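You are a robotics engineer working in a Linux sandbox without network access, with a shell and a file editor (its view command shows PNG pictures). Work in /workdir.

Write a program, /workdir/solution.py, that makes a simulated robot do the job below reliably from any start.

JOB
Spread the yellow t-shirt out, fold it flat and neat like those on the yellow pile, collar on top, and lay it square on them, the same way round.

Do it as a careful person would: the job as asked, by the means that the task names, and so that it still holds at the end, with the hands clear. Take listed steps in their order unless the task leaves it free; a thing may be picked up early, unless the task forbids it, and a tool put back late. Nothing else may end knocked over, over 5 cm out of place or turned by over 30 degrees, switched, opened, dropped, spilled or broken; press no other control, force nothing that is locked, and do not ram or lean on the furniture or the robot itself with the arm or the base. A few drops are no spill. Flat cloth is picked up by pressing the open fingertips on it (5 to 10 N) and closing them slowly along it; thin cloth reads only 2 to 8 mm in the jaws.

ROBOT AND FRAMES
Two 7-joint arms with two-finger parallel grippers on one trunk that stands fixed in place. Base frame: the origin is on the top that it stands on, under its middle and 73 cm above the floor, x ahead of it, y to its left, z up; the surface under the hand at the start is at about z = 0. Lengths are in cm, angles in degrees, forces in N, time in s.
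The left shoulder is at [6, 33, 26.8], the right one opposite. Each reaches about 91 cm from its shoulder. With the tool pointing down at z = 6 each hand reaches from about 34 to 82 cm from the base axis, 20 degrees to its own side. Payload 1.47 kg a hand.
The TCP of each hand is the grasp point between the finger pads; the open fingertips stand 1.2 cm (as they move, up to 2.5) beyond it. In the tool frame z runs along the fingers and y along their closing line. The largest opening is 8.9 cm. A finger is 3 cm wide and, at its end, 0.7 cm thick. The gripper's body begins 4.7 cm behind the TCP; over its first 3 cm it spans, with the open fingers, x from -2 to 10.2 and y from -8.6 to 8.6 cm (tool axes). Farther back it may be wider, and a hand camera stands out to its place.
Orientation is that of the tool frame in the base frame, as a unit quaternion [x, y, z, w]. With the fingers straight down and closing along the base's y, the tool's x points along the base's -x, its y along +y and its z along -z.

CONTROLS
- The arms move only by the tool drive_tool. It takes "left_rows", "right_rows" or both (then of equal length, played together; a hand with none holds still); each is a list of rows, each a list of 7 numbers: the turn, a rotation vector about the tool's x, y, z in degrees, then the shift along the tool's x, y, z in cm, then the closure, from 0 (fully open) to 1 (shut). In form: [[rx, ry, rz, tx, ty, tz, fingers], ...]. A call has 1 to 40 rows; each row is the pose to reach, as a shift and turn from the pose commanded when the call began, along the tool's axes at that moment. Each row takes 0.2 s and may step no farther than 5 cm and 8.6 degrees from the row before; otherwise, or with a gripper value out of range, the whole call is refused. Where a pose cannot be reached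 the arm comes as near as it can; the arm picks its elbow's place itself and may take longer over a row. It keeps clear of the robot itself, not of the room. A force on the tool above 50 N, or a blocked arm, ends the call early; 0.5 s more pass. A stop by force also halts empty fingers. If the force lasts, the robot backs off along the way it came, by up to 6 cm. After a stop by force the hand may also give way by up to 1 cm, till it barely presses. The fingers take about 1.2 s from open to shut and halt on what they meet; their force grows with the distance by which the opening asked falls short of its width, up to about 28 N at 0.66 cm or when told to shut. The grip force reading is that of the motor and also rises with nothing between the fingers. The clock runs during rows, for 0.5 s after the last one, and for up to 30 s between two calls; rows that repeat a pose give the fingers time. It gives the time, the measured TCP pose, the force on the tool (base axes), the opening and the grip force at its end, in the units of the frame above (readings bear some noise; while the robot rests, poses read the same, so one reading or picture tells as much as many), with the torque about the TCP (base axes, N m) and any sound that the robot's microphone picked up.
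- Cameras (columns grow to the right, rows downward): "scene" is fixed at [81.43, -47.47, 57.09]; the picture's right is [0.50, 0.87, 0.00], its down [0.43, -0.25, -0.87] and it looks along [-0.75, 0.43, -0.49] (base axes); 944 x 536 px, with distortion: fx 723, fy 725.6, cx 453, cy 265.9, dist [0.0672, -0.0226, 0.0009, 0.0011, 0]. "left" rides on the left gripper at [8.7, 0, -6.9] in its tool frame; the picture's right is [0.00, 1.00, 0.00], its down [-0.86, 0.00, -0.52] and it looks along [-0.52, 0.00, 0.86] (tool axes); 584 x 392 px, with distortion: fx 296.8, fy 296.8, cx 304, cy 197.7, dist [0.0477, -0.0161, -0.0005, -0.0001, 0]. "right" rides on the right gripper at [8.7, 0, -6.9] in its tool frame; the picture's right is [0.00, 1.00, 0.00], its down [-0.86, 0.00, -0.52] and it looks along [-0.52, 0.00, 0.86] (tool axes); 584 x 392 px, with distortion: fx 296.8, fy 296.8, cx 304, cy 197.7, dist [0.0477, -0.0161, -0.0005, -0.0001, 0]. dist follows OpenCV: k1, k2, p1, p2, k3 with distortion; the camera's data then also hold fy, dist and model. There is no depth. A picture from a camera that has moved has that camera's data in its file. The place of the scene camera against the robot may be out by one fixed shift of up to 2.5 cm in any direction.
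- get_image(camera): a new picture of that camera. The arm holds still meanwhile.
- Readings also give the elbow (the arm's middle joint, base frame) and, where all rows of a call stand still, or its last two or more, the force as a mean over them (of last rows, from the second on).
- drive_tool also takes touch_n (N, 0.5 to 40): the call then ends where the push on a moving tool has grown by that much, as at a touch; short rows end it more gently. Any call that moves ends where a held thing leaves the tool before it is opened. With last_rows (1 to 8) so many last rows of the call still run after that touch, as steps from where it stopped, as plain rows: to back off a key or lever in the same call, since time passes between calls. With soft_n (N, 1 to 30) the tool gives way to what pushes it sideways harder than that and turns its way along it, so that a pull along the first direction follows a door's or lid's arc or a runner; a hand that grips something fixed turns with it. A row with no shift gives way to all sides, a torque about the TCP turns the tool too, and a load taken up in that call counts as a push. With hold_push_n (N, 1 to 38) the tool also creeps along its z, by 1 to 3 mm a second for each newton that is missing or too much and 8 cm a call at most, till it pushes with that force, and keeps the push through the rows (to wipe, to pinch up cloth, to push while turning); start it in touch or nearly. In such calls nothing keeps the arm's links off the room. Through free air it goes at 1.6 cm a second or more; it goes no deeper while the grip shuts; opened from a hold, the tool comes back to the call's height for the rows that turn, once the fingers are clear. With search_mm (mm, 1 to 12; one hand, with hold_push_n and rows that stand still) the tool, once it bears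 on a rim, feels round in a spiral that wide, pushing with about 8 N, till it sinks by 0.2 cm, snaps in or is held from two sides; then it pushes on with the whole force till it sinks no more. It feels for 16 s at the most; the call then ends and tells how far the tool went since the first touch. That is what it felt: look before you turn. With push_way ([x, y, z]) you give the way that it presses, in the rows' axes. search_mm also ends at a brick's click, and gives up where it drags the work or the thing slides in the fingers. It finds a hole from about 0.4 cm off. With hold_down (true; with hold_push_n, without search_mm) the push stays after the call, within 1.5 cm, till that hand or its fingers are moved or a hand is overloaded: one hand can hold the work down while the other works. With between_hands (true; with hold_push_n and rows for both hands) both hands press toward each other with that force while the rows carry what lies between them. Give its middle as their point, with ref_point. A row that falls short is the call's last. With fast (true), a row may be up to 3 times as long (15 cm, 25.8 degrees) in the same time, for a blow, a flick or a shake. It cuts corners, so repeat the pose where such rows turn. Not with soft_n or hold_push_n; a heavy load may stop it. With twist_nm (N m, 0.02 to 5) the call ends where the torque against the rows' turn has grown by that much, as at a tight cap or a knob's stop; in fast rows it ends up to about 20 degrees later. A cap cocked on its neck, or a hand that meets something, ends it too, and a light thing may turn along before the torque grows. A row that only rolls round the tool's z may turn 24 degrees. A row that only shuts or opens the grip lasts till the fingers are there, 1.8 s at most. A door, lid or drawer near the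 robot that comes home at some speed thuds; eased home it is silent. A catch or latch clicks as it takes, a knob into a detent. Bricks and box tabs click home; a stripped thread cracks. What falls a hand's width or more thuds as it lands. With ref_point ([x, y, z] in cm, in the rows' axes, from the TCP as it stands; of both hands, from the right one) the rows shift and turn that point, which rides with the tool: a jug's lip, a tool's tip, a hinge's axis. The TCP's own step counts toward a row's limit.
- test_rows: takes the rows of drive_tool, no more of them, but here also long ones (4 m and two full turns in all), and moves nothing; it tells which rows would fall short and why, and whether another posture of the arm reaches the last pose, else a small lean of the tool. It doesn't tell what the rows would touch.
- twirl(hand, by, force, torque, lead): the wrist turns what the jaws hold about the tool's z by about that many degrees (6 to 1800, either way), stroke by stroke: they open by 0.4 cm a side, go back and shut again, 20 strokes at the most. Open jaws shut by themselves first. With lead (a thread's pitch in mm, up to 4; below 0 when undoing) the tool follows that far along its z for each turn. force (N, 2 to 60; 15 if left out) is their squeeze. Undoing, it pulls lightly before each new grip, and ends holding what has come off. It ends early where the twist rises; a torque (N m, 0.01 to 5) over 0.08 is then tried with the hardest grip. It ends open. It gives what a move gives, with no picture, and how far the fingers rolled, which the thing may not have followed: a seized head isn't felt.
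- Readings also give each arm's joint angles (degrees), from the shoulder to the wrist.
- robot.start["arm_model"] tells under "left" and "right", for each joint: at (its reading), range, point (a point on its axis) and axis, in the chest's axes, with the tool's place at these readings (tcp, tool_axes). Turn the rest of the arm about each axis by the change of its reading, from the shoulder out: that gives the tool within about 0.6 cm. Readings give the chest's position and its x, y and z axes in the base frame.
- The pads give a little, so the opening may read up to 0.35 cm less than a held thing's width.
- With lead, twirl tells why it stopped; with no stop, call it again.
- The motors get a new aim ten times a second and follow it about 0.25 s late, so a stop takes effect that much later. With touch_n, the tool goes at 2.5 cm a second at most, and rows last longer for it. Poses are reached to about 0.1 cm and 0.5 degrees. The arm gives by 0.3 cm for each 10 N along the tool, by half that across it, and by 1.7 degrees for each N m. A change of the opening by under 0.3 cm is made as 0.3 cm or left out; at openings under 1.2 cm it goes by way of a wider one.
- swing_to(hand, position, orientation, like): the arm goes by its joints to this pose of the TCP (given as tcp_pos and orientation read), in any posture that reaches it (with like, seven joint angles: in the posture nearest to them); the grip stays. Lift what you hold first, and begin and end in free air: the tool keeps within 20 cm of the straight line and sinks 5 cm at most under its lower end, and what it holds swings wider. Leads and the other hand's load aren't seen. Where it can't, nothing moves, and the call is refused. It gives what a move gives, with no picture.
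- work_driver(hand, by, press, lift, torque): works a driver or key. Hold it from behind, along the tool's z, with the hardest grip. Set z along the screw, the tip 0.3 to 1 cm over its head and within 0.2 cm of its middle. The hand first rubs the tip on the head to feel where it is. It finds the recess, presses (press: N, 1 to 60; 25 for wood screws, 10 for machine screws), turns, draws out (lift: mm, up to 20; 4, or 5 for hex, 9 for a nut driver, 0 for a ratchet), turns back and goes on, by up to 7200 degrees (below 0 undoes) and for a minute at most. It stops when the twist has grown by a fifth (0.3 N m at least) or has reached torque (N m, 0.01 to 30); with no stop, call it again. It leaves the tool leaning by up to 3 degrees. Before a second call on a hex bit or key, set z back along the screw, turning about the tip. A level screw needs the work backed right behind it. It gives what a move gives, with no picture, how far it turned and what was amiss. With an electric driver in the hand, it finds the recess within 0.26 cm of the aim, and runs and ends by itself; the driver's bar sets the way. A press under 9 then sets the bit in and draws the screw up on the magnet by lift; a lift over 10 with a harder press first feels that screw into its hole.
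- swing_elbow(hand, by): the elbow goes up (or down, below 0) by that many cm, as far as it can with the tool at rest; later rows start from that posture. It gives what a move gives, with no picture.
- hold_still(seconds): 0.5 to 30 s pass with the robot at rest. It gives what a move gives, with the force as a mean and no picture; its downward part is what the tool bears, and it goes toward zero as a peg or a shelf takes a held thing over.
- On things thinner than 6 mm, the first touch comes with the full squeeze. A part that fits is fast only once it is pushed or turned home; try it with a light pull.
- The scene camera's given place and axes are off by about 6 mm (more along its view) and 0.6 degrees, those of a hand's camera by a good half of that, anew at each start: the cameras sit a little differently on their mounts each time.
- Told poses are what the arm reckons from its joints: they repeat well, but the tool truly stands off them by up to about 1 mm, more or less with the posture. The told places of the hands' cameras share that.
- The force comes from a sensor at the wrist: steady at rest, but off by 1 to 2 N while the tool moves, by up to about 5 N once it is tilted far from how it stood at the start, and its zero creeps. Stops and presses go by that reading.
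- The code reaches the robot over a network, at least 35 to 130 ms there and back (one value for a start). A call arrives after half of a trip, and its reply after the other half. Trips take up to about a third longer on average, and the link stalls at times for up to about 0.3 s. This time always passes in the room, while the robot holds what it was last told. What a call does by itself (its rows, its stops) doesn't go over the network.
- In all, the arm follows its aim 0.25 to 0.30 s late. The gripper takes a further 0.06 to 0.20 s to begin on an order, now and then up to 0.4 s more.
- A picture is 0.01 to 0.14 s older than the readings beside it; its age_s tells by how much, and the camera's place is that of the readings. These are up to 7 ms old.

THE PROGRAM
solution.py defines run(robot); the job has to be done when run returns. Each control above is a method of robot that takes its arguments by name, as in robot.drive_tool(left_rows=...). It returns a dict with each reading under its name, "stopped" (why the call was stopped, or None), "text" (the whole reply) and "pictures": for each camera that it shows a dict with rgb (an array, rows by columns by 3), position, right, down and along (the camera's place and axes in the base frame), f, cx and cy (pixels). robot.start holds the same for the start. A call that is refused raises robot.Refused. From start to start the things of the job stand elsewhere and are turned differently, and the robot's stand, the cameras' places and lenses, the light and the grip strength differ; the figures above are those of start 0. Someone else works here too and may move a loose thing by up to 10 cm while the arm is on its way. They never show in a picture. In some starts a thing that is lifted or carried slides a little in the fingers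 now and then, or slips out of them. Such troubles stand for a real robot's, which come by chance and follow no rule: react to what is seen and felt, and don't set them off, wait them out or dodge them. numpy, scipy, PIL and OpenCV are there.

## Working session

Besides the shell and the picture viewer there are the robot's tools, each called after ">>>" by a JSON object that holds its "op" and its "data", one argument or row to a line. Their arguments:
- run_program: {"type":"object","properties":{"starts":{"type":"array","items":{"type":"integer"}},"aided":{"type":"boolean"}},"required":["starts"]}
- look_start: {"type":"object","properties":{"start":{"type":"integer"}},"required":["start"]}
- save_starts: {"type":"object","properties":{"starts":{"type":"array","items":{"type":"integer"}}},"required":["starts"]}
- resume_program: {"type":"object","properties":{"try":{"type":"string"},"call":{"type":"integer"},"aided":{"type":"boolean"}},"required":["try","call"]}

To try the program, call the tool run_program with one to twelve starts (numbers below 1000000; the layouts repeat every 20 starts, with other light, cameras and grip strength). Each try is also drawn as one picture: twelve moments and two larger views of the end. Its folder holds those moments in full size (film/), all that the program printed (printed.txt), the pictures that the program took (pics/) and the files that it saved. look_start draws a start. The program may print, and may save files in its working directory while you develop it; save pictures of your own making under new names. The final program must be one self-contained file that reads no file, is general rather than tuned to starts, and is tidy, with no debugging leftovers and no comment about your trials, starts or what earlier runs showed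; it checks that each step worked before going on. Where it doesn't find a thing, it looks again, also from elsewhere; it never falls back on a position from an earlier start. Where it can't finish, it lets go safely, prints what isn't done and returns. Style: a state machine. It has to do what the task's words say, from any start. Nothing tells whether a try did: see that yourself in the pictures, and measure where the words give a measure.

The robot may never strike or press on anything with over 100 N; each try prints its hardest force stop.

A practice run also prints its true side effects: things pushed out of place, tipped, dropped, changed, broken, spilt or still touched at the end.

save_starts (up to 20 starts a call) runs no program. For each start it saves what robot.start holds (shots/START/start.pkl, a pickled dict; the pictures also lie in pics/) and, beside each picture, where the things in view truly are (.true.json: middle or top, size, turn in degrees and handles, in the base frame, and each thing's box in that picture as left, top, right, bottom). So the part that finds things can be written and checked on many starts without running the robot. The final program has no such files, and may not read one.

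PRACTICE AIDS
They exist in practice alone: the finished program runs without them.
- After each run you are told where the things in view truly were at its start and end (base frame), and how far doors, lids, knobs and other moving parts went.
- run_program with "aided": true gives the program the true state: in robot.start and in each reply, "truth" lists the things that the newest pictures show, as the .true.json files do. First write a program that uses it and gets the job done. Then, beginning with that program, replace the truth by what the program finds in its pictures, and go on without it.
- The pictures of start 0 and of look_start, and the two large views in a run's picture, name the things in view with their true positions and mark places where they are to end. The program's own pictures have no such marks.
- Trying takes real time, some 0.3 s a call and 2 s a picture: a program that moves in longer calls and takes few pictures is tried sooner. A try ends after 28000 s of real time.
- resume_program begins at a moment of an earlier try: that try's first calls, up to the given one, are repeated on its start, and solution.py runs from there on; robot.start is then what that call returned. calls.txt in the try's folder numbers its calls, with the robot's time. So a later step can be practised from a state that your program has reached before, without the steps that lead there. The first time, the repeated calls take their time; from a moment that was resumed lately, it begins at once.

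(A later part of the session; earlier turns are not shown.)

```bash
cd /workdir; ls; ls runs; wc -l src/*.py; cat src/a_head.py src/b_see.py src/c_shape.py
```

```text
__pycache__
pics
runs
shots
solution.py
src
src_old1
src_v1
start0
w
002_start0
003_start0
004_start0
004_start1
004_start5
005_start0
005_start11
005_start12
005_start2
005_start3
005_start5
005_start6
005_start7
006_start0
006_start11
006_start12
006_start2
006_start3
006_start5
006_start6
006_start7
007_start0
007_start14
007_start4
008_start0
008_start1
008_start10
008_start14
008_start15
008_start2
008_start3
008_start4
008_start5
008_start8
009_start0
009_start1
009_start11
009_start14
009_start2
009_start3
009_start4
009_start5
010_start2
011_start11
012_start2
013_start2
014_start14
014_start15
014_start2
014_start4
015_start2
016_start2
017_start2
018_start2
019_start2
020_start2
021_start0
021_start1
021_start10
021_start13
021_start14
021_start15
021_start2
021_start3
021_start4
021_start5
021_start6
021_start8
   41 src/a_head.py
  149 src/b_see.py
  146 src/c_shape.py
  149 src/d_move.py
   89 src/e_table.py
  164 src/f_cloth.py
  415 src/g_job.py
 1153 total
import cv2
import numpy as np
from scipy import ndimage, optimize
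from scipy.spatial.transform import Rotation

HANDS = ("left", "right")
OTHER = {"left": "right", "right": "left"}
SIDE = {"left": 1.0, "right": -1.0}
FULL_WIDTH = 8.87


class Trouble(Exception):
    """A step did not work out; the state machine recovers from it."""


def unit(v):
    v = np.asarray(v, float)
    return v / max(np.linalg.norm(v), 1e-9)


def heading(v):
    return float(np.degrees(np.arctan2(v[1], v[0])))


def direction(degrees):
    return np.array([np.cos(np.radians(degrees)), np.sin(np.radians(degrees))])


def left_of(v):
    return np.array([-v[1], v[0]])


def near_angle(angle, reference, period=360.0):
    return reference + (angle - reference + period / 2) % period - period / 2


def tip_depth(width):
    """How far the fingertips stand beyond the TCP at an opening."""
    return float(np.sqrt(5.5 ** 2 - (width / 2 - 0.89) ** 2) - 3.0)


# ---------------------------------------------------------------- seeing

PX = 4.0
MAP_X, MAP_Y = (-4.0, 84.0), (-70.0, 60.0)
GRID = np.stack(np.meshgrid(np.arange(MAP_X[1], MAP_X[0], -1 / PX),
                            np.arange(MAP_Y[1], MAP_Y[0], -1 / PX), indexing="ij"), -1)


def to_map(xy):
    xy = np.asarray(xy, float)
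    return np.stack([(MAP_Y[1] - xy[..., 1]) * PX, (MAP_X[1] - xy[..., 0]) * PX], -1)


def from_map(uv):
    uv = np.asarray(uv, float)
    return np.stack([MAP_X[1] - uv[..., 1] / PX, MAP_Y[1] - uv[..., 0] / PX], -1)


def sample(field, xy):
    uv = to_map(xy)
    return ndimage.map_coordinates(field, [uv[..., 1], uv[..., 0]], order=1, mode="nearest")


def disc(radius_px):
    size = 2 * int(round(radius_px)) + 1
    return cv2.getStructuringElement(cv2.MORPH_ELLIPSE, (size, size))


def grow(mask, cm):
    operation = cv2.dilate if cm > 0 else cv2.erode
    return operation(mask.astype(np.uint8), disc(abs(cm) * PX)) > 0


def paint(polygon):
    mask = np.zeros(GRID.shape[:2], np.uint8)
    cv2.fillPoly(mask, [np.round(to_map(polygon) * 16).astype(np.int32)], 1, shift=4)
    return mask > 0


def area(mask):
    return float(np.count_nonzero(mask)) / PX ** 2


def blobs(mask, least=0.0):
    """The connected parts of a mask with at least that area, largest first."""
    labels, count = ndimage.label(mask)
    sizes = np.bincount(labels.ravel(), minlength=count + 1)[1:] / PX ** 2
    return [labels == i + 1 for i in np.argsort(-sizes) if sizes[i] >= least]


def outline(mask):
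    contours, _ = cv2.findContours(mask.astype(np.uint8), cv2.RETR_EXTERNAL, cv2.CHAIN_APPROX_NONE)
    return from_map(max(contours, key=cv2.contourArea)[:, 0])


def depth_inside(mask):
    """Signed distance from the mask's edge in cm, positive inside."""
    inside = cv2.distanceTransform(mask.astype(np.uint8), cv2.DIST_L2, 5)
    outside = cv2.distanceTransform((~mask).astype(np.uint8), cv2.DIST_L2, 5)
    return np.where(mask, inside - 0.5, 0.5 - outside) / PX


class View:
    """A hand camera's picture, sorted into cloth, table and the rest."""

    def __init__(self, picture, finger_width=FULL_WIDTH):
        self.rgb = np.ascontiguousarray(picture["rgb"])
        self.place = np.array(picture["position"], float)
        self.axes = np.array([picture["right"], picture["down"], picture["along"]], float)
        self.focal = np.array([picture["f"], picture.get("fy", picture["f"])], float)
        self.centre = np.array([picture["cx"], picture["cy"]], float)
        self.lens = np.array(picture.get("dist", np.zeros(5)), float)
        self.clear = ~self._fingers(finger_width)
        self._sort_colours()

    def _pixels(self, in_camera):
        flat = in_camera[..., :2] / np.maximum(in_camera[..., 2:], 1e-3)
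        x, y = flat[..., 0], flat[..., 1]
        r2 = np.minimum(x * x + y * y, 2.5)
        k1, k2, p1, p2, k3 = self.lens
        gain = 1 + r2 * (k1 + r2 * (k2 + r2 * k3))
        bent = np.stack([x * gain + 2 * p1 * x * y + p2 * (r2 + 2 * x * x),
                         y * gain + 2 * p2 * x * y + p1 * (r2 + 2 * y * y)], -1)
        return bent * self.focal + self.centre

    def project(self, points):
        return self._pixels((np.asarray(points, float) - self.place) @ self.axes.T)

    def _fingers(self, width):
        mask = np.zeros(self.rgb.shape[:2], np.uint8)
        axes = np.array([[0, 1, 0], [-0.857, 0, -0.516], [-0.516, 0, 0.857]])
        tip = tip_depth(width)
        for side in (-1, 1):
            for reach, z_range in ((1.0, (tip, -2.0)), (1.8, (-2.0, -5.0)), (4.0, (-4.0, -6.0))):
                box = np.array([[x, side * (width / 2 + y), z] for x in (-1.6, 1.6)
                                for y in (-0.1, reach) for z in z_range])
                corners = self._pixels((box - [8.7, 0, -6.9]) @ axes.T)
                cv2.fillConvexPoly(mask, cv2.convexHull(corners.astype(np.int32)), 1)
        return cv2.dilate(mask, disc(5)) > 0

    def _sort_colours(self):
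        smooth = cv2.GaussianBlur(self.rgb, (0, 0), 0.8).astype(np.float32)
        r, g, b = smooth[..., 0], smooth[..., 1], smooth[..., 2]
        warm = (r - b) / (smooth.max(-1) + 12)
        green_share = (g - r) / np.maximum(b - r, 1)
        self.yellow = ((g - b > 0.64 * (r - b)) & (g < 1.12 * r + 4) & self.clear
                       & (warm > np.interp(g, [205, 240], [0.3, 0.06])))
        self.table = (warm < -0.035) & (green_share > 0.3) & (green_share < 1.5) & self.clear
        self.red = (r - g > 16) & (r - g > 0.52 * (r - b)) & (r - b > 30) & self.clear
        self.green = (g - r > 9) & (g - b > 16) & self.clear
        self.violet = (b - g > 12) & (green_share < 0.25) & self.clear
        self.glare = cv2.GaussianBlur((smooth.min(-1) > 215).astype(np.float32), (0, 0), 8)
        tint = np.clip(-400 * warm, 0, 255).astype(np.uint8)
        self.pale = (tint < 0.55 * cv2.medianBlur(tint, 81)) & self.clear
        white = (smooth.min(-1) > 236) & ~self.yellow & ~self.table & self.clear
        if white.any():
            blueness = np.clip(100 + 4 * (b - r), 0, 255).astype(np.uint8)
            sure_table = cv2.morphologyEx(self.table.astype(np.uint8), cv2.MORPH_OPEN, disc(4)) > 0
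            seeds = np.where(self.yellow, 1, np.where(sure_table, 2, 0)).astype(np.int32)
            seeds = cv2.watershed(np.dstack([blueness] * 3), seeds)
            self.yellow |= white & (seeds == 1)
            self.table |= white & (seeds == 2)

    def onto(self, image, z):
        """The image as a map of the level plane at height z."""
        uv = self.project(np.dstack([GRID, np.full(GRID.shape[:2], z)])).astype(np.float32)
        if image.dtype == bool:
            return cv2.remap(image.astype(np.uint8) * 255, uv[..., 0], uv[..., 1], cv2.INTER_LINEAR) > 127
        return cv2.remap(image, uv[..., 0], uv[..., 1], cv2.INTER_LINEAR)


class Map:
    """Several views of a level plane, each part from the view that shows it best."""

    def __init__(self, views, z):
        costs = [np.linalg.norm(GRID - view.place[:2], axis=-1) / (view.place[2] - z)
                 + 1.5 * view.onto(view.glare, z) + 99 * ~view.onto(view.clear, z) for view in views]
        best = np.argmin(costs, axis=0)
        self.seen, self.bare, self.pale, self.yellow, self.red, self.green, self.violet = (
            np.choose(best, [view.onto(getattr(view, name), z) for view in views])
            for name in ("clear", "table", "pale", "yellow", "red", "green", "violet"))
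        self.solid = grow(grow(self.seen & ~self.bare, -0.25), 0.25)

    def shows_print(self, mask):
        """Whether the rainbow shows on a piece of cloth."""
        inner = grow(mask, -1.0)
        return sum(area(colour & inner) > 2.0 for colour in (self.red, self.green, self.violet)) >= 2


# ---------------------------------------------------------------- shapes

class Frame:
    """A place and a heading on the table; a runs toward the collar, b to its left."""

    def __init__(self, origin, angle):
        self.origin = np.array(origin, float)
        self.angle = near_angle(float(angle), 0.0)
        self.axes = np.array([direction(angle), direction(angle + 90)])

    def at(self, ab):
        return self.origin + np.asarray(ab, float) @ self.axes

    def local(self, xy):
        return (np.asarray(xy, float) - self.origin) @ self.axes.T


def mirrored(half):
    half = np.array(half, float)
    return np.vstack([half, (half * [1, -1])[-2:0:-1]])


def rim_points(polygon, spacing=1.0):
    """Points along a counter-clockwise polygon, and their outward normals."""
    points, normals = [], []
    for a, b in zip(polygon, np.roll(polygon, -1, 0)):
        count = max(1, int(round(np.linalg.norm(b - a) / spacing)))
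        points += [a + (b - a) * (k + 0.5) / count for k in range(count)]
        normals += [-left_of(unit(b - a))] * count
    return np.array(points), np.array(normals)


def cover_points(polygon, spacing=3.0):
    """Points on the rim of a polygon and all over it."""
    polygon = np.array(polygon, np.float32)
    low, high = polygon.min(0), polygon.max(0)
    inner = [(a, b) for a in np.arange(low[0], high[0], 1.5 * spacing) for b in np.arange(low[1], high[1], 1.5 * spacing)
             if cv2.pointPolygonTest(polygon, (float(a), float(b)), False) > 0]
    return np.vstack([polygon, rim_points(polygon, spacing)[0], *inner])


HALF_LENGTH, HALF_WIDTH = 22.0, 16.15
SLEEVE, HEM = np.array([10.5, 25.1]), np.array([-HALF_LENGTH, HALF_WIDTH])
SHIRT = mirrored([[20.4, 0], [20.8, 2.6], [22, 4.85], [20.7, 6.3], [18.1, 13.4], [14.8, 19.5], SLEEVE,
                  [2.8, 19.5], [4.6, HALF_WIDTH], HEM, [-HALF_LENGTH, 0]])
FOLD_LINE = 9.1
STRIP = mirrored([[20.4, 0], [20.8, 2.6], [22, 4.85], [20.7, 6.3], [19.7, FOLD_LINE], [-HALF_LENGTH, FOLD_LINE],
                  [-HALF_LENGTH, 0]])
PACKET = mirrored([[9.6, 0], [10, 2.6], [11.1, 4.85], [9.8, 6.3], [8.7, 9.1], [-10.4, 8.4], [-10.4, 0]])
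PILE_TOP = 4.0
SHIRT_AREA = cv2.contourArea(SHIRT.astype(np.float32))


class Fit(Frame):
    """The pose in which a polygon's rim follows the most of a silhouette's edge."""

    def __init__(self, mask, polygon, angles=range(0, 360, 6)):
        self.mask, self.polygon = mask, polygon
        self.depth = depth_inside(mask)
        self.points, self.normals = rim_points(polygon)
        guesses = sorted((self._slide(angle) for angle in angles), reverse=True)[:10]
        super().__init__(*max((self._refine(*guess[1:]) for guess in guesses), key=self._score))
        self.share = float(self._follows(self).mean())

    def _slide(self, angle):
        step, half = int(PX), 38
        axes = Frame((0, 0), angle).axes
        kernel = np.zeros((2 * half + 1, 2 * half + 1), np.float32)
        cv2.fillPoly(kernel, [np.round(half - (self.polygon @ axes)[:, ::-1]).astype(np.int32)], 0.04)
        for sign in (1, -1):
            cells = np.round(half - (self.points - 1.5 * sign * self.normals) @ axes).astype(int)
            np.add.at(kernel, (cells[:, 0], cells[:, 1]), sign)
        coarse = np.clip(0.5 + self.depth[::step, ::step] / 2, 0, 1).astype(np.float32)
        score = cv2.filter2D(coarse, -1, kernel, borderType=cv2.BORDER_CONSTANT)
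        row, column = np.unravel_index(np.argmax(score), score.shape)
        return float(score[row, column]), *GRID[row * step, column * step], angle

    def _refine(self, x, y, angle):
        p = np.array([x, y, angle], float)
        for scale in (1.5, 0.6):
            p = optimize.least_squares(lambda q: sample(self.depth, Frame(q[:2], q[2]).at(self.points)), p,
                                       loss="arctan", f_scale=scale, x_scale=[1, 1, 3], max_nfev=15).x
        return p[:2], p[2]

    def _follows(self, frame):
        inner = sample(self.depth, frame.at(self.points - 1.2 * self.normals))
        outer = sample(self.depth, frame.at(self.points + 1.2 * self.normals))
        return (inner > 0) & (outer < 0) & (inner - outer > 1.4)

    def _score(self, placing):
        frame = Frame(*placing)
        return self._follows(frame).sum() - 0.2 * area(self.mask & ~grow(paint(frame.at(self.polygon)), 1.0))

    def lag(self, ab, radius):
        """How far the silhouette round a point of the polygon is off its place, and how well it matches there."""
        near = np.linalg.norm(self.points - ab, axis=1) < radius
        rim, normals = self.at(self.points[near]), self.normals[near] @ self.axes
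        shifts = np.stack(np.meshgrid(*[np.arange(-8, 8.1, 0.5)] * 2), -1).reshape(-1, 1, 2)
        inner, outer = (np.clip(sample(self.depth, rim + sign * normals + shifts), -1, 1) for sign in (-1, 1))
        match = (inner - outer).mean(1) / 2
        best = np.argmax(match - 0.012 * np.linalg.norm(shifts[:, 0], axis=1))
        return shifts[best, 0], float(match[best])

    def corner(self, ab, angle):
        """The point of the silhouette round a corner of the polygon that stands out farthest along a local heading."""
        rim = outline(self.mask)
        apart = np.linalg.norm(rim - self.at(ab), axis=1)
        return rim[np.argmax(rim @ direction(self.angle + angle) - 0.15 * apart - 3 * np.maximum(apart - 8, 0))]

    def edge(self, inside, angle):
        """Where the silhouette ends on the way from a place along a heading."""
        way = np.asarray(inside) + np.arange(0, 30, 0.1)[:, None] * direction(angle)
        on_cloth = np.nonzero(sample(self.depth, way) > 0)[0]
        if not len(on_cloth):
            raise Trouble("the cloth's edge is not where it should be")
        return way[on_cloth[np.argmax(np.diff(on_cloth, append=999) > 10)]]

    def centre_between_sides(self, stations):
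        """Lays the frame's axis midway between the side edges at these stations; returns the widths there."""
        sides = np.array([[self.edge(self.at([a, 0]), self.angle + turn) for turn in (90, -90)] for a in stations])
        slope, offset = np.polyfit(*self.local(sides.mean(1)).T, 1)
        Frame.__init__(self, self.at([0, offset]), self.angle + np.degrees(np.arctan(slope)))
        return np.linalg.norm(sides[:, 0] - sides[:, 1], axis=1)

    def excess(self, margin):
        """The area of the silhouette that lies farther than a margin outside the polygon."""
        return area(self.mask & ~grow(paint(self.at(self.polygon)), margin))

    def lack(self, margin):
        """The area farther than a margin inside the polygon that the silhouette leaves bare."""
        return area(~self.mask & grow(paint(self.at(self.polygon)), -margin))


def sharpest_tip(mask, allowed):
    """The most pointed place on a silhouette's edge for which allowed(points) holds."""
    edge = outline(mask)
    kernel = disc(3 * PX).astype(np.float32)
    fullness = sample(cv2.filter2D(mask.astype(np.float32), -1, kernel / kernel.sum()), edge)
    return edge[np.argmin(fullness + ~allowed(edge))]


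def pointing(mask, tip):
    """The heading in which a tip of a silhouette points."""
    return heading(tip - GRID[mask & (np.linalg.norm(GRID - tip, axis=-1) < 4.5)].mean(0))
```

```bash
cd /workdir; cat src/d_move.py src/e_table.py
```

```text
# ---------------------------------------------------------------- moving

def pose(xy, z, yaw, width, lean=(0.0, 0.0)):
    """TCP place, heading of the camera side, the way the fingers tip (degrees) and the opening."""
    return np.array([xy[0], xy[1], z, yaw, lean[0], lean[1], width], float)


def tip_pose(xy, z, yaw, width, lean=(0.0, 0.0)):
    """The pose that puts the middle between the fingertips at a place."""
    p = pose(xy, z, yaw, width, lean)
    p[:3] -= attitude(p).apply([0, 0, tip_depth(width)])
    return p


def changed(old, xy=None, z=None, width=None):
    new = np.array(old, float)
    for index, value in ((slice(0, 2), xy), (2, z), (6, width)):
        if value is not None:
            new[index] = value
    return new


def attitude(p):
    return (Rotation.from_rotvec([p[5], -p[4], 0.0], degrees=True)
            * Rotation.from_euler("xz", [180.0, p[3]], degrees=True))


class Arms:
    """Both arms, moved through poses in the base frame."""

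    def __init__(self, robot):
        self.robot = robot
        self.state = robot.start
        self.model = model = robot.start["arm_model"]
        self.chest = np.array(robot.start["chest position"])
        self.shoulder = {h: np.array(model[h]["point"][0][:2]) for h in HANDS}
        self.joint_sign = {h: np.sign(model[h]["axis"][0][2]) for h in HANDS}
        self.asked_width = {h: FULL_WIDTH if self.width(h) > 1.5 else 0.0 for h in HANDS}

    def width(self, hand):
        return self.state[hand + "_grip_width"]

    def force(self, hand):
        return np.array(self.state[hand + "_ft_force"], float)

    def azimuth(self, hand, xy):
        return heading(np.asarray(xy)[:2] - self.shoulder[hand])

    def radius(self, hand, xy):
        return float(np.linalg.norm(np.asarray(xy)[:2] - self.shoulder[hand]))

    def now(self, hand):
        place = self.state[hand + "_tcp_pos"]
        axes = Rotation.from_quat(self.state[hand + "_orientation"])
        along = axes.apply([0, 0, 1])
        lean = unit(along[:2]) * np.degrees(np.arccos(np.clip(-along[2], -1, 1)))
        upright = Rotation.from_rotvec([-lean[1], lean[0], 0.0], degrees=True) * axes
        twist = -self.joint_sign[hand] * self.state[hand + "_joint angles"][6]
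        yaw = near_angle(heading(upright.apply([1, 0, 0])), self.azimuth(hand, place) + twist)
        return pose(place, place[2], yaw, self.asked_width[hand], lean)

    def wrist_span(self, hand, p):
        """How far a pose puts the wrist from the shoulder."""
        along = attitude(p).apply([0, 0, 1])
        offset = p[:3] - 24.7 * along - [*self.shoulder[hand], self.chest[2]]
        return float(np.hypot(np.linalg.norm(np.cross(offset, along)) - 7.6, offset @ along))

    def reach(self, hand, xy, z, yaw, width=0.0, lean=(0.0, 0.0)):
        """Puts the fingertips at a place, with them tipped outward or inward as far as the arm asks for."""
        outward = direction(self.azimuth(hand, xy)) * (1 if self.radius(hand, xy) > 40 else -1)
        for extra in range(0, 80, 2):
            p = tip_pose(xy, z, yaw, width, lean + extra * outward)
            if 15.0 < self.wrist_span(hand, p) < 62.5:
                break
        return p

    def overlook(self, hand, xy, height, yaw=0.0):
        """The pose that puts the hand's camera that high over a place, looking straight down."""
        ahead = direction(yaw)
        return pose(np.asarray(xy) - 3.9 * ahead, height - 10.4, yaw, FULL_WIDTH, 31.0 * ahead)

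    def posture(self, hand, goal):
        """Joint angles that reach a pose with the elbow up and a little outward, and the error left."""
        model = {key: np.array(value, float) for key, value in self.model[hand].items()}
        target, back = goal[:3] - self.chest, attitude(goal).inv()

        def error(joints):
            place, axes = model["tcp"], Rotation.from_matrix(model["tool_axes"].T)
            spins = Rotation.from_rotvec(model["axis"] * (joints - model["at"])[:, None], degrees=True)
            for k in range(6, -1, -1):
                place, axes = model["point"][k] + spins[k].apply(place - model["point"][k]), spins[k] * axes
            return np.r_[place - target, (axes * back).as_rotvec(degrees=True) / 3, (joints[2] - 12) / 30]

        azimuth, sign = self.azimuth(hand, goal), self.joint_sign[hand]
        low, high = model["range"].T + [[4], [-4]]
        guess = np.clip([sign * azimuth, 0, 12, 110, 0, 70, sign * (azimuth - goal[3])], low, high)
        found = optimize.least_squares(error, guess, bounds=(low, high), x_scale=30, max_nfev=25)
        return found.x, float(np.linalg.norm(found.fun[:6]))

    def swing(self, hand, goal):
        self.state = self.robot.swing_to(hand=hand, position=goal[:3].tolist(), orientation=attitude(goal).as_quat().tolist(),
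                                         like=self.posture(hand, goal)[0].tolist())

    def move(self, paths, step=4.8, turn=8.2, **options):
        """Drives the hands together through their lists of poses; a number in a list is a pause in rows."""
        paths = {h: path if isinstance(path, list) else [path] for h, path in paths.items()}
        at = {h: self.now(h) for h in paths}
        rows = {h: [] for h in paths}
        for index in range(max(map(len, paths.values()))):
            count, goal = 1, {}
            for h, path in paths.items():
                entry = path[index] if index < len(path) else 1
                goal[h] = at[h] if np.isscalar(entry) else entry
                change = goal[h] - at[h]
                count = max(count, entry if np.isscalar(entry) else 1,
                            int(np.ceil(np.linalg.norm(change[:3]) / step)),
                            int(np.ceil(self._turn_between(at[h], goal[h]) / turn)))
            for h in paths:
                rows[h] += [at[h] + (goal[h] - at[h]) * (k + 1) / count for k in range(count)]
            at = goal
        return self.play(rows, **options)

    @staticmethod
    def _turn_between(a, b):
        steps = [attitude(a + (b - a) * u) for u in np.linspace(0, 1, 7)]
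        return 6 * max(np.degrees((p.inv() * q).magnitude()) for p, q in zip(steps, steps[1:]))

    def play(self, rows, **options):
        total = len(next(iter(rows.values())))
        for first in range(0, total, 40):
            call = {}
            for h, poses in rows.items():
                start = self.now(h)
                back = attitude(start).inv()
                call[h + "_rows"] = [[*(back * attitude(p)).as_rotvec(degrees=True).tolist(),
                                      *back.apply(p[:3] - start[:3]).tolist(),
                                      float(np.clip(1 - p[6] / FULL_WIDTH, 0, 1))]
                                     for p in poses[first:first + 40]]
            self.state = self.robot.drive_tool(**call, **options)
            for h, poses in rows.items():
                self.asked_width[h] = poses[first:first + 40][-1][6]
            if self.state["stopped"]:
                return False
        return all(np.linalg.norm(self.now(h)[:3] - poses[-1][:3]) < 2.5 for h, poses in rows.items())

    def view(self, hand):
        return View(self.robot.get_image(camera=hand)["pictures"][hand], self.width(hand))


# ---------------------------------------------------------------- the table

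class Table:
    """What lies on the table, as seen from above by the hands' cameras."""

    def __init__(self, robot_feet):
        self.feet = np.any([np.linalg.norm(GRID - foot, axis=-1) < 7.5 for foot in robot_feet], axis=0)
        self.things = np.zeros(GRID.shape[:2], bool)
        self.top = self.pile = self.shirt = self.map = None

    def see(self, views):
        """Finds the pile, the loose t-shirt and the other things anew."""
        self.map = Map(views, 0.5)
        if self.top is None:
            self._find_top(Map(views, 0.0).bare)
        solid = self.map.solid & grow(self.top, -0.5) & ~self.feet
        self._find_pile(solid, Map(views, PILE_TOP))
        parts = blobs(ndimage.binary_fill_holes(solid) & ~grow(self.things, 0.5), 2.0)
        shirt = max(parts, key=lambda part: area(part & self.map.yellow), default=None)
        if shirt is None or area(shirt & self.map.yellow) < 80:
            raise Trouble("the t-shirt is not in view")
        self.shirt = shirt
        self.things = grow(grow(solid & (self.things | ~grow(shirt, 1.5)) & ~shirt, -0.5), 0.5)
        for part in blobs(grow(grow(self.map.pale & self.top, -1.25), 1.25), 10.0):
            if area(part) < 60 and not (part & grow(shirt, 1.0)).any():
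                self.things |= part
        on_pile = grow(paint(self.pile.at(PACKET)), 1.0)
        self.room_to_pile = -depth_inside(on_pile)
        self.room_to_things = -depth_inside(self.things & ~grow(on_pile, 4.0))
        self.room_to_feet = -depth_inside(self.feet)

    def _find_top(self, bare):
        parts = blobs(grow(bare, -0.75), 1000.0)
        if not parts:
            raise Trouble("the table is not in view")
        self.top = paint(cv2.convexHull(outline(grow(parts[0], 0.75)).astype(np.float32))[:, 0])
        self.room_to_edge = depth_inside(self.top)
        self.far_edge = float(GRID[..., 0][self.top & (np.abs(GRID[..., 1]) < 5)].max())

    def _find_pile(self, solid, raised):
        """Takes the pile's pose wherever it stands free; while cloth touches it, the last pose holds."""
        parts = [part for part in blobs(solid, 100.0) if area(part & self.map.yellow) > 0.4 * area(part)]
        if self.pile is not None:
            parts = [part for part in parts if area(part) < 560
                     and np.linalg.norm(GRID[part].mean(0) - self.pile.origin) < 13]
        fits = [(self.fit_packet(raised, GRID[part].mean(0)), part) for part in parts]
        fits = [(fit, part) for fit, part in fits if fit and fit.share > 0.55]
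        if fits:
            self.pile, part = max(fits, key=lambda pair: pair[0].share)
            self.things |= part
        elif self.pile is None:
            raise Trouble("the yellow pile is not in view")

    def room(self, xy, pile_margin=0.0, edge_margin=0.0):
        """The distance of places from whatever is in the way."""
        return np.min([sample(self.room_to_things, xy), sample(self.room_to_feet, xy) + 2.0,
                       sample(self.room_to_pile, xy) - pile_margin, sample(self.room_to_edge, xy) - edge_margin], axis=0)

    def can_pinch(self, xy):
        return ((sample(self.room_to_edge, xy) > 2.5) & (sample(self.room_to_pile, xy) > 2.5)
                & (sample(self.room_to_things, xy) > 2.5))

    def best_place(self, worth, angles):
        """The frame on the table that is worth most; worth(at, angle) rates all places at once."""
        places = GRID[::4, ::4][self.top[::4, ::4]]
        best = []
        for angle in angles:
            axes = Frame((0, 0), angle).axes
            values = worth(lambda ab: places[:, None] + np.atleast_2d(ab) @ axes, angle)
            best.append((values.max(), *places[np.argmax(values)], angle))
        _, x, y, angle = max(best)
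        return Frame((x, y), angle)

    def cloth_near(self, seen, place, without=False):
        """The silhouette of the yellow cloth that lies nearest to a place."""
        cloth = grow(grow(seen.solid & grow(self.top, -1.2) & ~(self.feet | without), 0.75), -0.75)
        parts = [part for part in blobs(grow(grow(ndimage.binary_fill_holes(cloth), -0.5), 0.5), 60.0)
                 if area(part & seen.yellow) > 0.4 * area(part)]
        return min(parts, key=lambda part: np.linalg.norm(GRID[part] - place, axis=1).min(), default=None)

    def fit_packet(self, seen, place):
        """The pose of a folded shirt with its print up; the print lies toward the fold."""
        mask = self.cloth_near(seen, place)
        if mask is None or not seen.shows_print(mask):
            return None
        rainbow = (seen.red | seen.green | seen.violet) & grow(mask, -1.0)
        return Fit(mask, PACKET, heading(GRID[mask].mean(0) - GRID[rainbow].mean(0)) + np.arange(-40, 41, 4))
```

```bash
cd /workdir; cat src/f_cloth.py
```

```text
# ---------------------------------------------------------------- handling cloth

QUICK = dict(step=11.0, turn=21.0, fast=True)
HOVER = 15.0
TIP_WIDTH = 4.0
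GAP = 0.4


class Hands(Arms):
    """The arms' ways with cloth."""

    def go(self, paths, **options):
        if not self.move(paths, **options):
            raise Trouble("a move was cut short: " + str(self.state["stopped"] or "out of reach"))

    def follow(self, stations, **options):
        """Takes both hands through a list of stations: poses for both, or pauses in rows."""
        self.go({h: [s if np.isscalar(s) else s[h] for s in stations] for h in HANDS}, **options)

    def travel(self, goals):
        """Lifts the empty hands and takes them to poses in free air, each arm in its easiest posture."""
        low = {h: self.raised(h) for h in goals if self.now(h)[2] < HOVER - 4}
        if low:
            self.move(low)
        waiting = list(goals)
        for _ in range(2):
            for hand in list(waiting):
                try:
                    self.swing(hand, goals[hand])
                    waiting.remove(hand)
                except self.robot.Refused:
                    pass
        if waiting or any(abs(self.width(h) - goal[6]) > 0.8 for h, goal in goals.items()):
            self.go(goals, **QUICK)
        self.asked_width.update({h: goal[6] for h, goal in goals.items()})

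    def survey_pose(self, hand):
        return self.overlook(hand, (31, 26 if hand == "left" else -8), 66)

    def waiting_pose(self, hand):
        return self.reach(hand, (36, 52 * SIDE[hand]), 36, 20 * SIDE[hand], FULL_WIDTH)

    def raised(self, hand, z=HOVER):
        now = self.now(hand)
        return changed(now, z=max(z, now[2]))

    def pair(self, frame, a, half_span, z, lean=0.0, width=0.0):
        """The hands back to back on either side of a frame's axis, the fingers tipped against it."""
        return {h: self.reach(h, frame.at([a, half_span * SIDE[h]]), z, frame.angle + 90 * SIDE[h], width,
                              -lean * frame.axes[0]) for h in HANDS}

    def camera_side(self, hand, stations):
        """The half turns to add to the headings at these (place, heading) stations, to spare the wrist."""
        def strain(offset):
            twists = [angle + offset - self.azimuth(hand, xy) for xy, angle in stations]
            return max(10 * (abs(t) - 150) for t in twists + [150]) + np.mean(np.abs(np.subtract(twists, 55 * SIDE[hand])))
        return min((-360, -180, 0, 180, 360), key=strain)

    def holds(self, hand):
        return self.asked_width[hand] == 0 and self.width(hand) > 0.08

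    def check_hold(self, hands=HANDS):
        for hand in hands:
            if not self.holds(hand):
                raise Trouble(f"the {hand} hand holds no cloth")

    def _press_and_shut(self, down):
        self.go({h: changed(p, z=p[2] + 3.5) for h, p in down.items()})
        rest = {h: self.force(h)[2] for h in down}
        self.go({h: [changed(p, z=p[2] + 1.2), p, 1] for h, p in down.items()})
        for _ in range(3):
            error = {h: self.force(h)[2] - rest[h] - 7.5 for h in down}
            if max(map(abs, error.values())) < 4.0:
                break
            self.go({h: [changed(self.now(h), z=self.now(h)[2] + np.clip(e / 25, -0.35, 0.6)), 1]
                     for h, e in error.items()})
        self.go({h: changed(self.now(h), width=0.0) for h in down})

    def _pinch(self, down, inward):
        """Pinches at these poses; a hand that catches nothing tries again farther in. Returns how far."""
        self.travel({h: self.reach(h, p[:2], HOVER - 2, p[3], p[6], p[4:6]) for h, p in down.items()})
        deeper = {h: 0.0 for h in down}
        for attempt in range(3):
            empty = [h for h in down if attempt == 0 or not self.holds(h)]
            if not empty:
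                break
            if attempt:
                self.go({h: [changed(self.now(h), z=down[h][2] + 3), changed(down[h], z=down[h][2] + 3), 2] for h in empty})
                deeper.update({h: 0.8 * attempt for h in empty})
            self._press_and_shut({h: changed(down[h], xy=down[h][:2] + deeper[h] * inward[h]) for h in empty})
        self.check_hold(down)
        return deeper

    def pinch_tips(self, tips):
        """Pinches across a tip of the cloth, given for each hand as (place, outward heading, yaw)."""
        self._pinch({h: tip_pose(xy, 0.05, yaw, TIP_WIDTH) for h, (xy, _, yaw) in tips.items()},
                    {h: -direction(out) for h, (_, out, _) in tips.items()})

    def pinch_edges(self, edges, layers, width):
        """Gathers an edge of the cloth, given for each hand as (place, outward heading, yaw), between the pads.

        The outer finger stands on the table and the inner one on the cloth. Returns the length gathered.
        """
        tilt = 1.5 + 1.2 * layers
        z = (width / 2 + 0.7) * np.sin(np.radians(tilt)) - 0.1 - 0.03 * layers
        down = {h: tip_pose(xy + (GAP - width / 2) * direction(out), z, yaw, width, -tilt * direction(out))
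                for h, (xy, out, yaw) in edges.items()}
        deeper = self._pinch(down, {h: -direction(out) for h, (_, out, _) in edges.items()})
        return {h: width - GAP + deeper[h] for h in edges}

    def tip(self, hand):
        now = self.now(hand)
        return now[:3] + attitude(now).apply([0, 0, tip_depth(now[6])])

    def span(self):
        return float(np.linalg.norm(self.tip("left") - self.tip("right")))

    def stretch(self, most):
        """Draws the hands apart till the cloth is taut, and returns the span that leaves it just slack."""
        if most - self.span() < 1.0:
            return most
        left, right = self.now("left"), self.now("right")
        shift = unit(left[:2] - right[:2]) * (most - self.span()) / 2
        free = self.move({"left": changed(left, xy=left[:2] + shift), "right": changed(right, xy=right[:2] - shift)},
                         step=0.4, touch_n=3.5)
        self.check_hold()
        return self.span() - (0.0 if free else 0.8)

    def let_go(self, hands):
        opened = {h: changed(self.now(h), width=TIP_WIDTH) for h in hands}
        self.go(opened)
        self.go({h: changed(p, z=max(p[2] + 6, HOVER)) for h, p in opened.items()})

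    def brush_off(self, way, z, length=4.5):
        """Opens both hands and brushes the edge that they held outward along a heading, at a height."""
        tips, yaws = {h: self.tip(h) for h in HANDS}, {h: self.now(h)[3] for h in HANDS}
        self.go({h: changed(self.now(h), z=self.now(h)[2] + 0.3, width=3.0) for h in HANDS})
        self.follow([{h: self.reach(h, tips[h][:2] + along * direction(way), height, yaws[h], 3.0) for h in HANDS}
                     for along, height in ((0.5, z + 0.2), (length, z), (length + 0.7, z + 2.5))], step=2.0)
        self.go({h: self.reach(h, tips[h][:2] + length * direction(way), max(HOVER - 2, z + 8), yaws[h], 3.0) for h in HANDS})

    def fold(self, edges, targets, way, layers, width, height, lean):
        """Takes an edge of the cloth over, along a heading, so that it comes to lie at the targets."""
        along = direction(way)
        yaws = {h: near_angle(way + 90, 90 * SIDE[h], 180) for h in HANDS}
        bite = self.pinch_edges({h: (edges[h], way + 180, yaws[h]) for h in HANDS}, layers, width)
        starts = {h: self.tip(h)[:2] for h in HANDS}
        shifts = {h: targets[h] - bite[h] * along - starts[h] for h in HANDS}
        self.follow([{h: self.reach(h, starts[h] + shifts[h] * (1 - np.cos(np.pi * u)) / 2,
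                                    0.36 * np.linalg.norm(shifts[h]) * np.sin(np.pi * u) + (height + 0.6) * u,
                                    yaws[h], 0.0, -along * lean * max(0, 2 * u - 1)) for h in HANDS}
                     for u in np.linspace(0, 1, 11)[1:]] + [1], step=3.2)
        self.check_hold()
        self.brush_off(way, height)

    def drag(self, paths, z, step):
        """Slides cloth with the shut fingertips, along each hand's list of (place, yaw)."""
        self.travel({h: self.reach(h, path[0][0], HOVER - 2, path[0][1]) for h, path in paths.items()})
        poses = {h: [self.reach(h, xy, z, yaw) for xy, yaw in path] for h, path in paths.items()}
        self.go({h: [changed(p[0], z=p[0][2] + 1.0), p[0]] for h, p in poses.items()})
        self.move({h: [2, *p[1:], 1] for h, p in poses.items()}, step=step, hold_push_n=3.0)
        self.go({h: self.raised(h) for h in paths})
```

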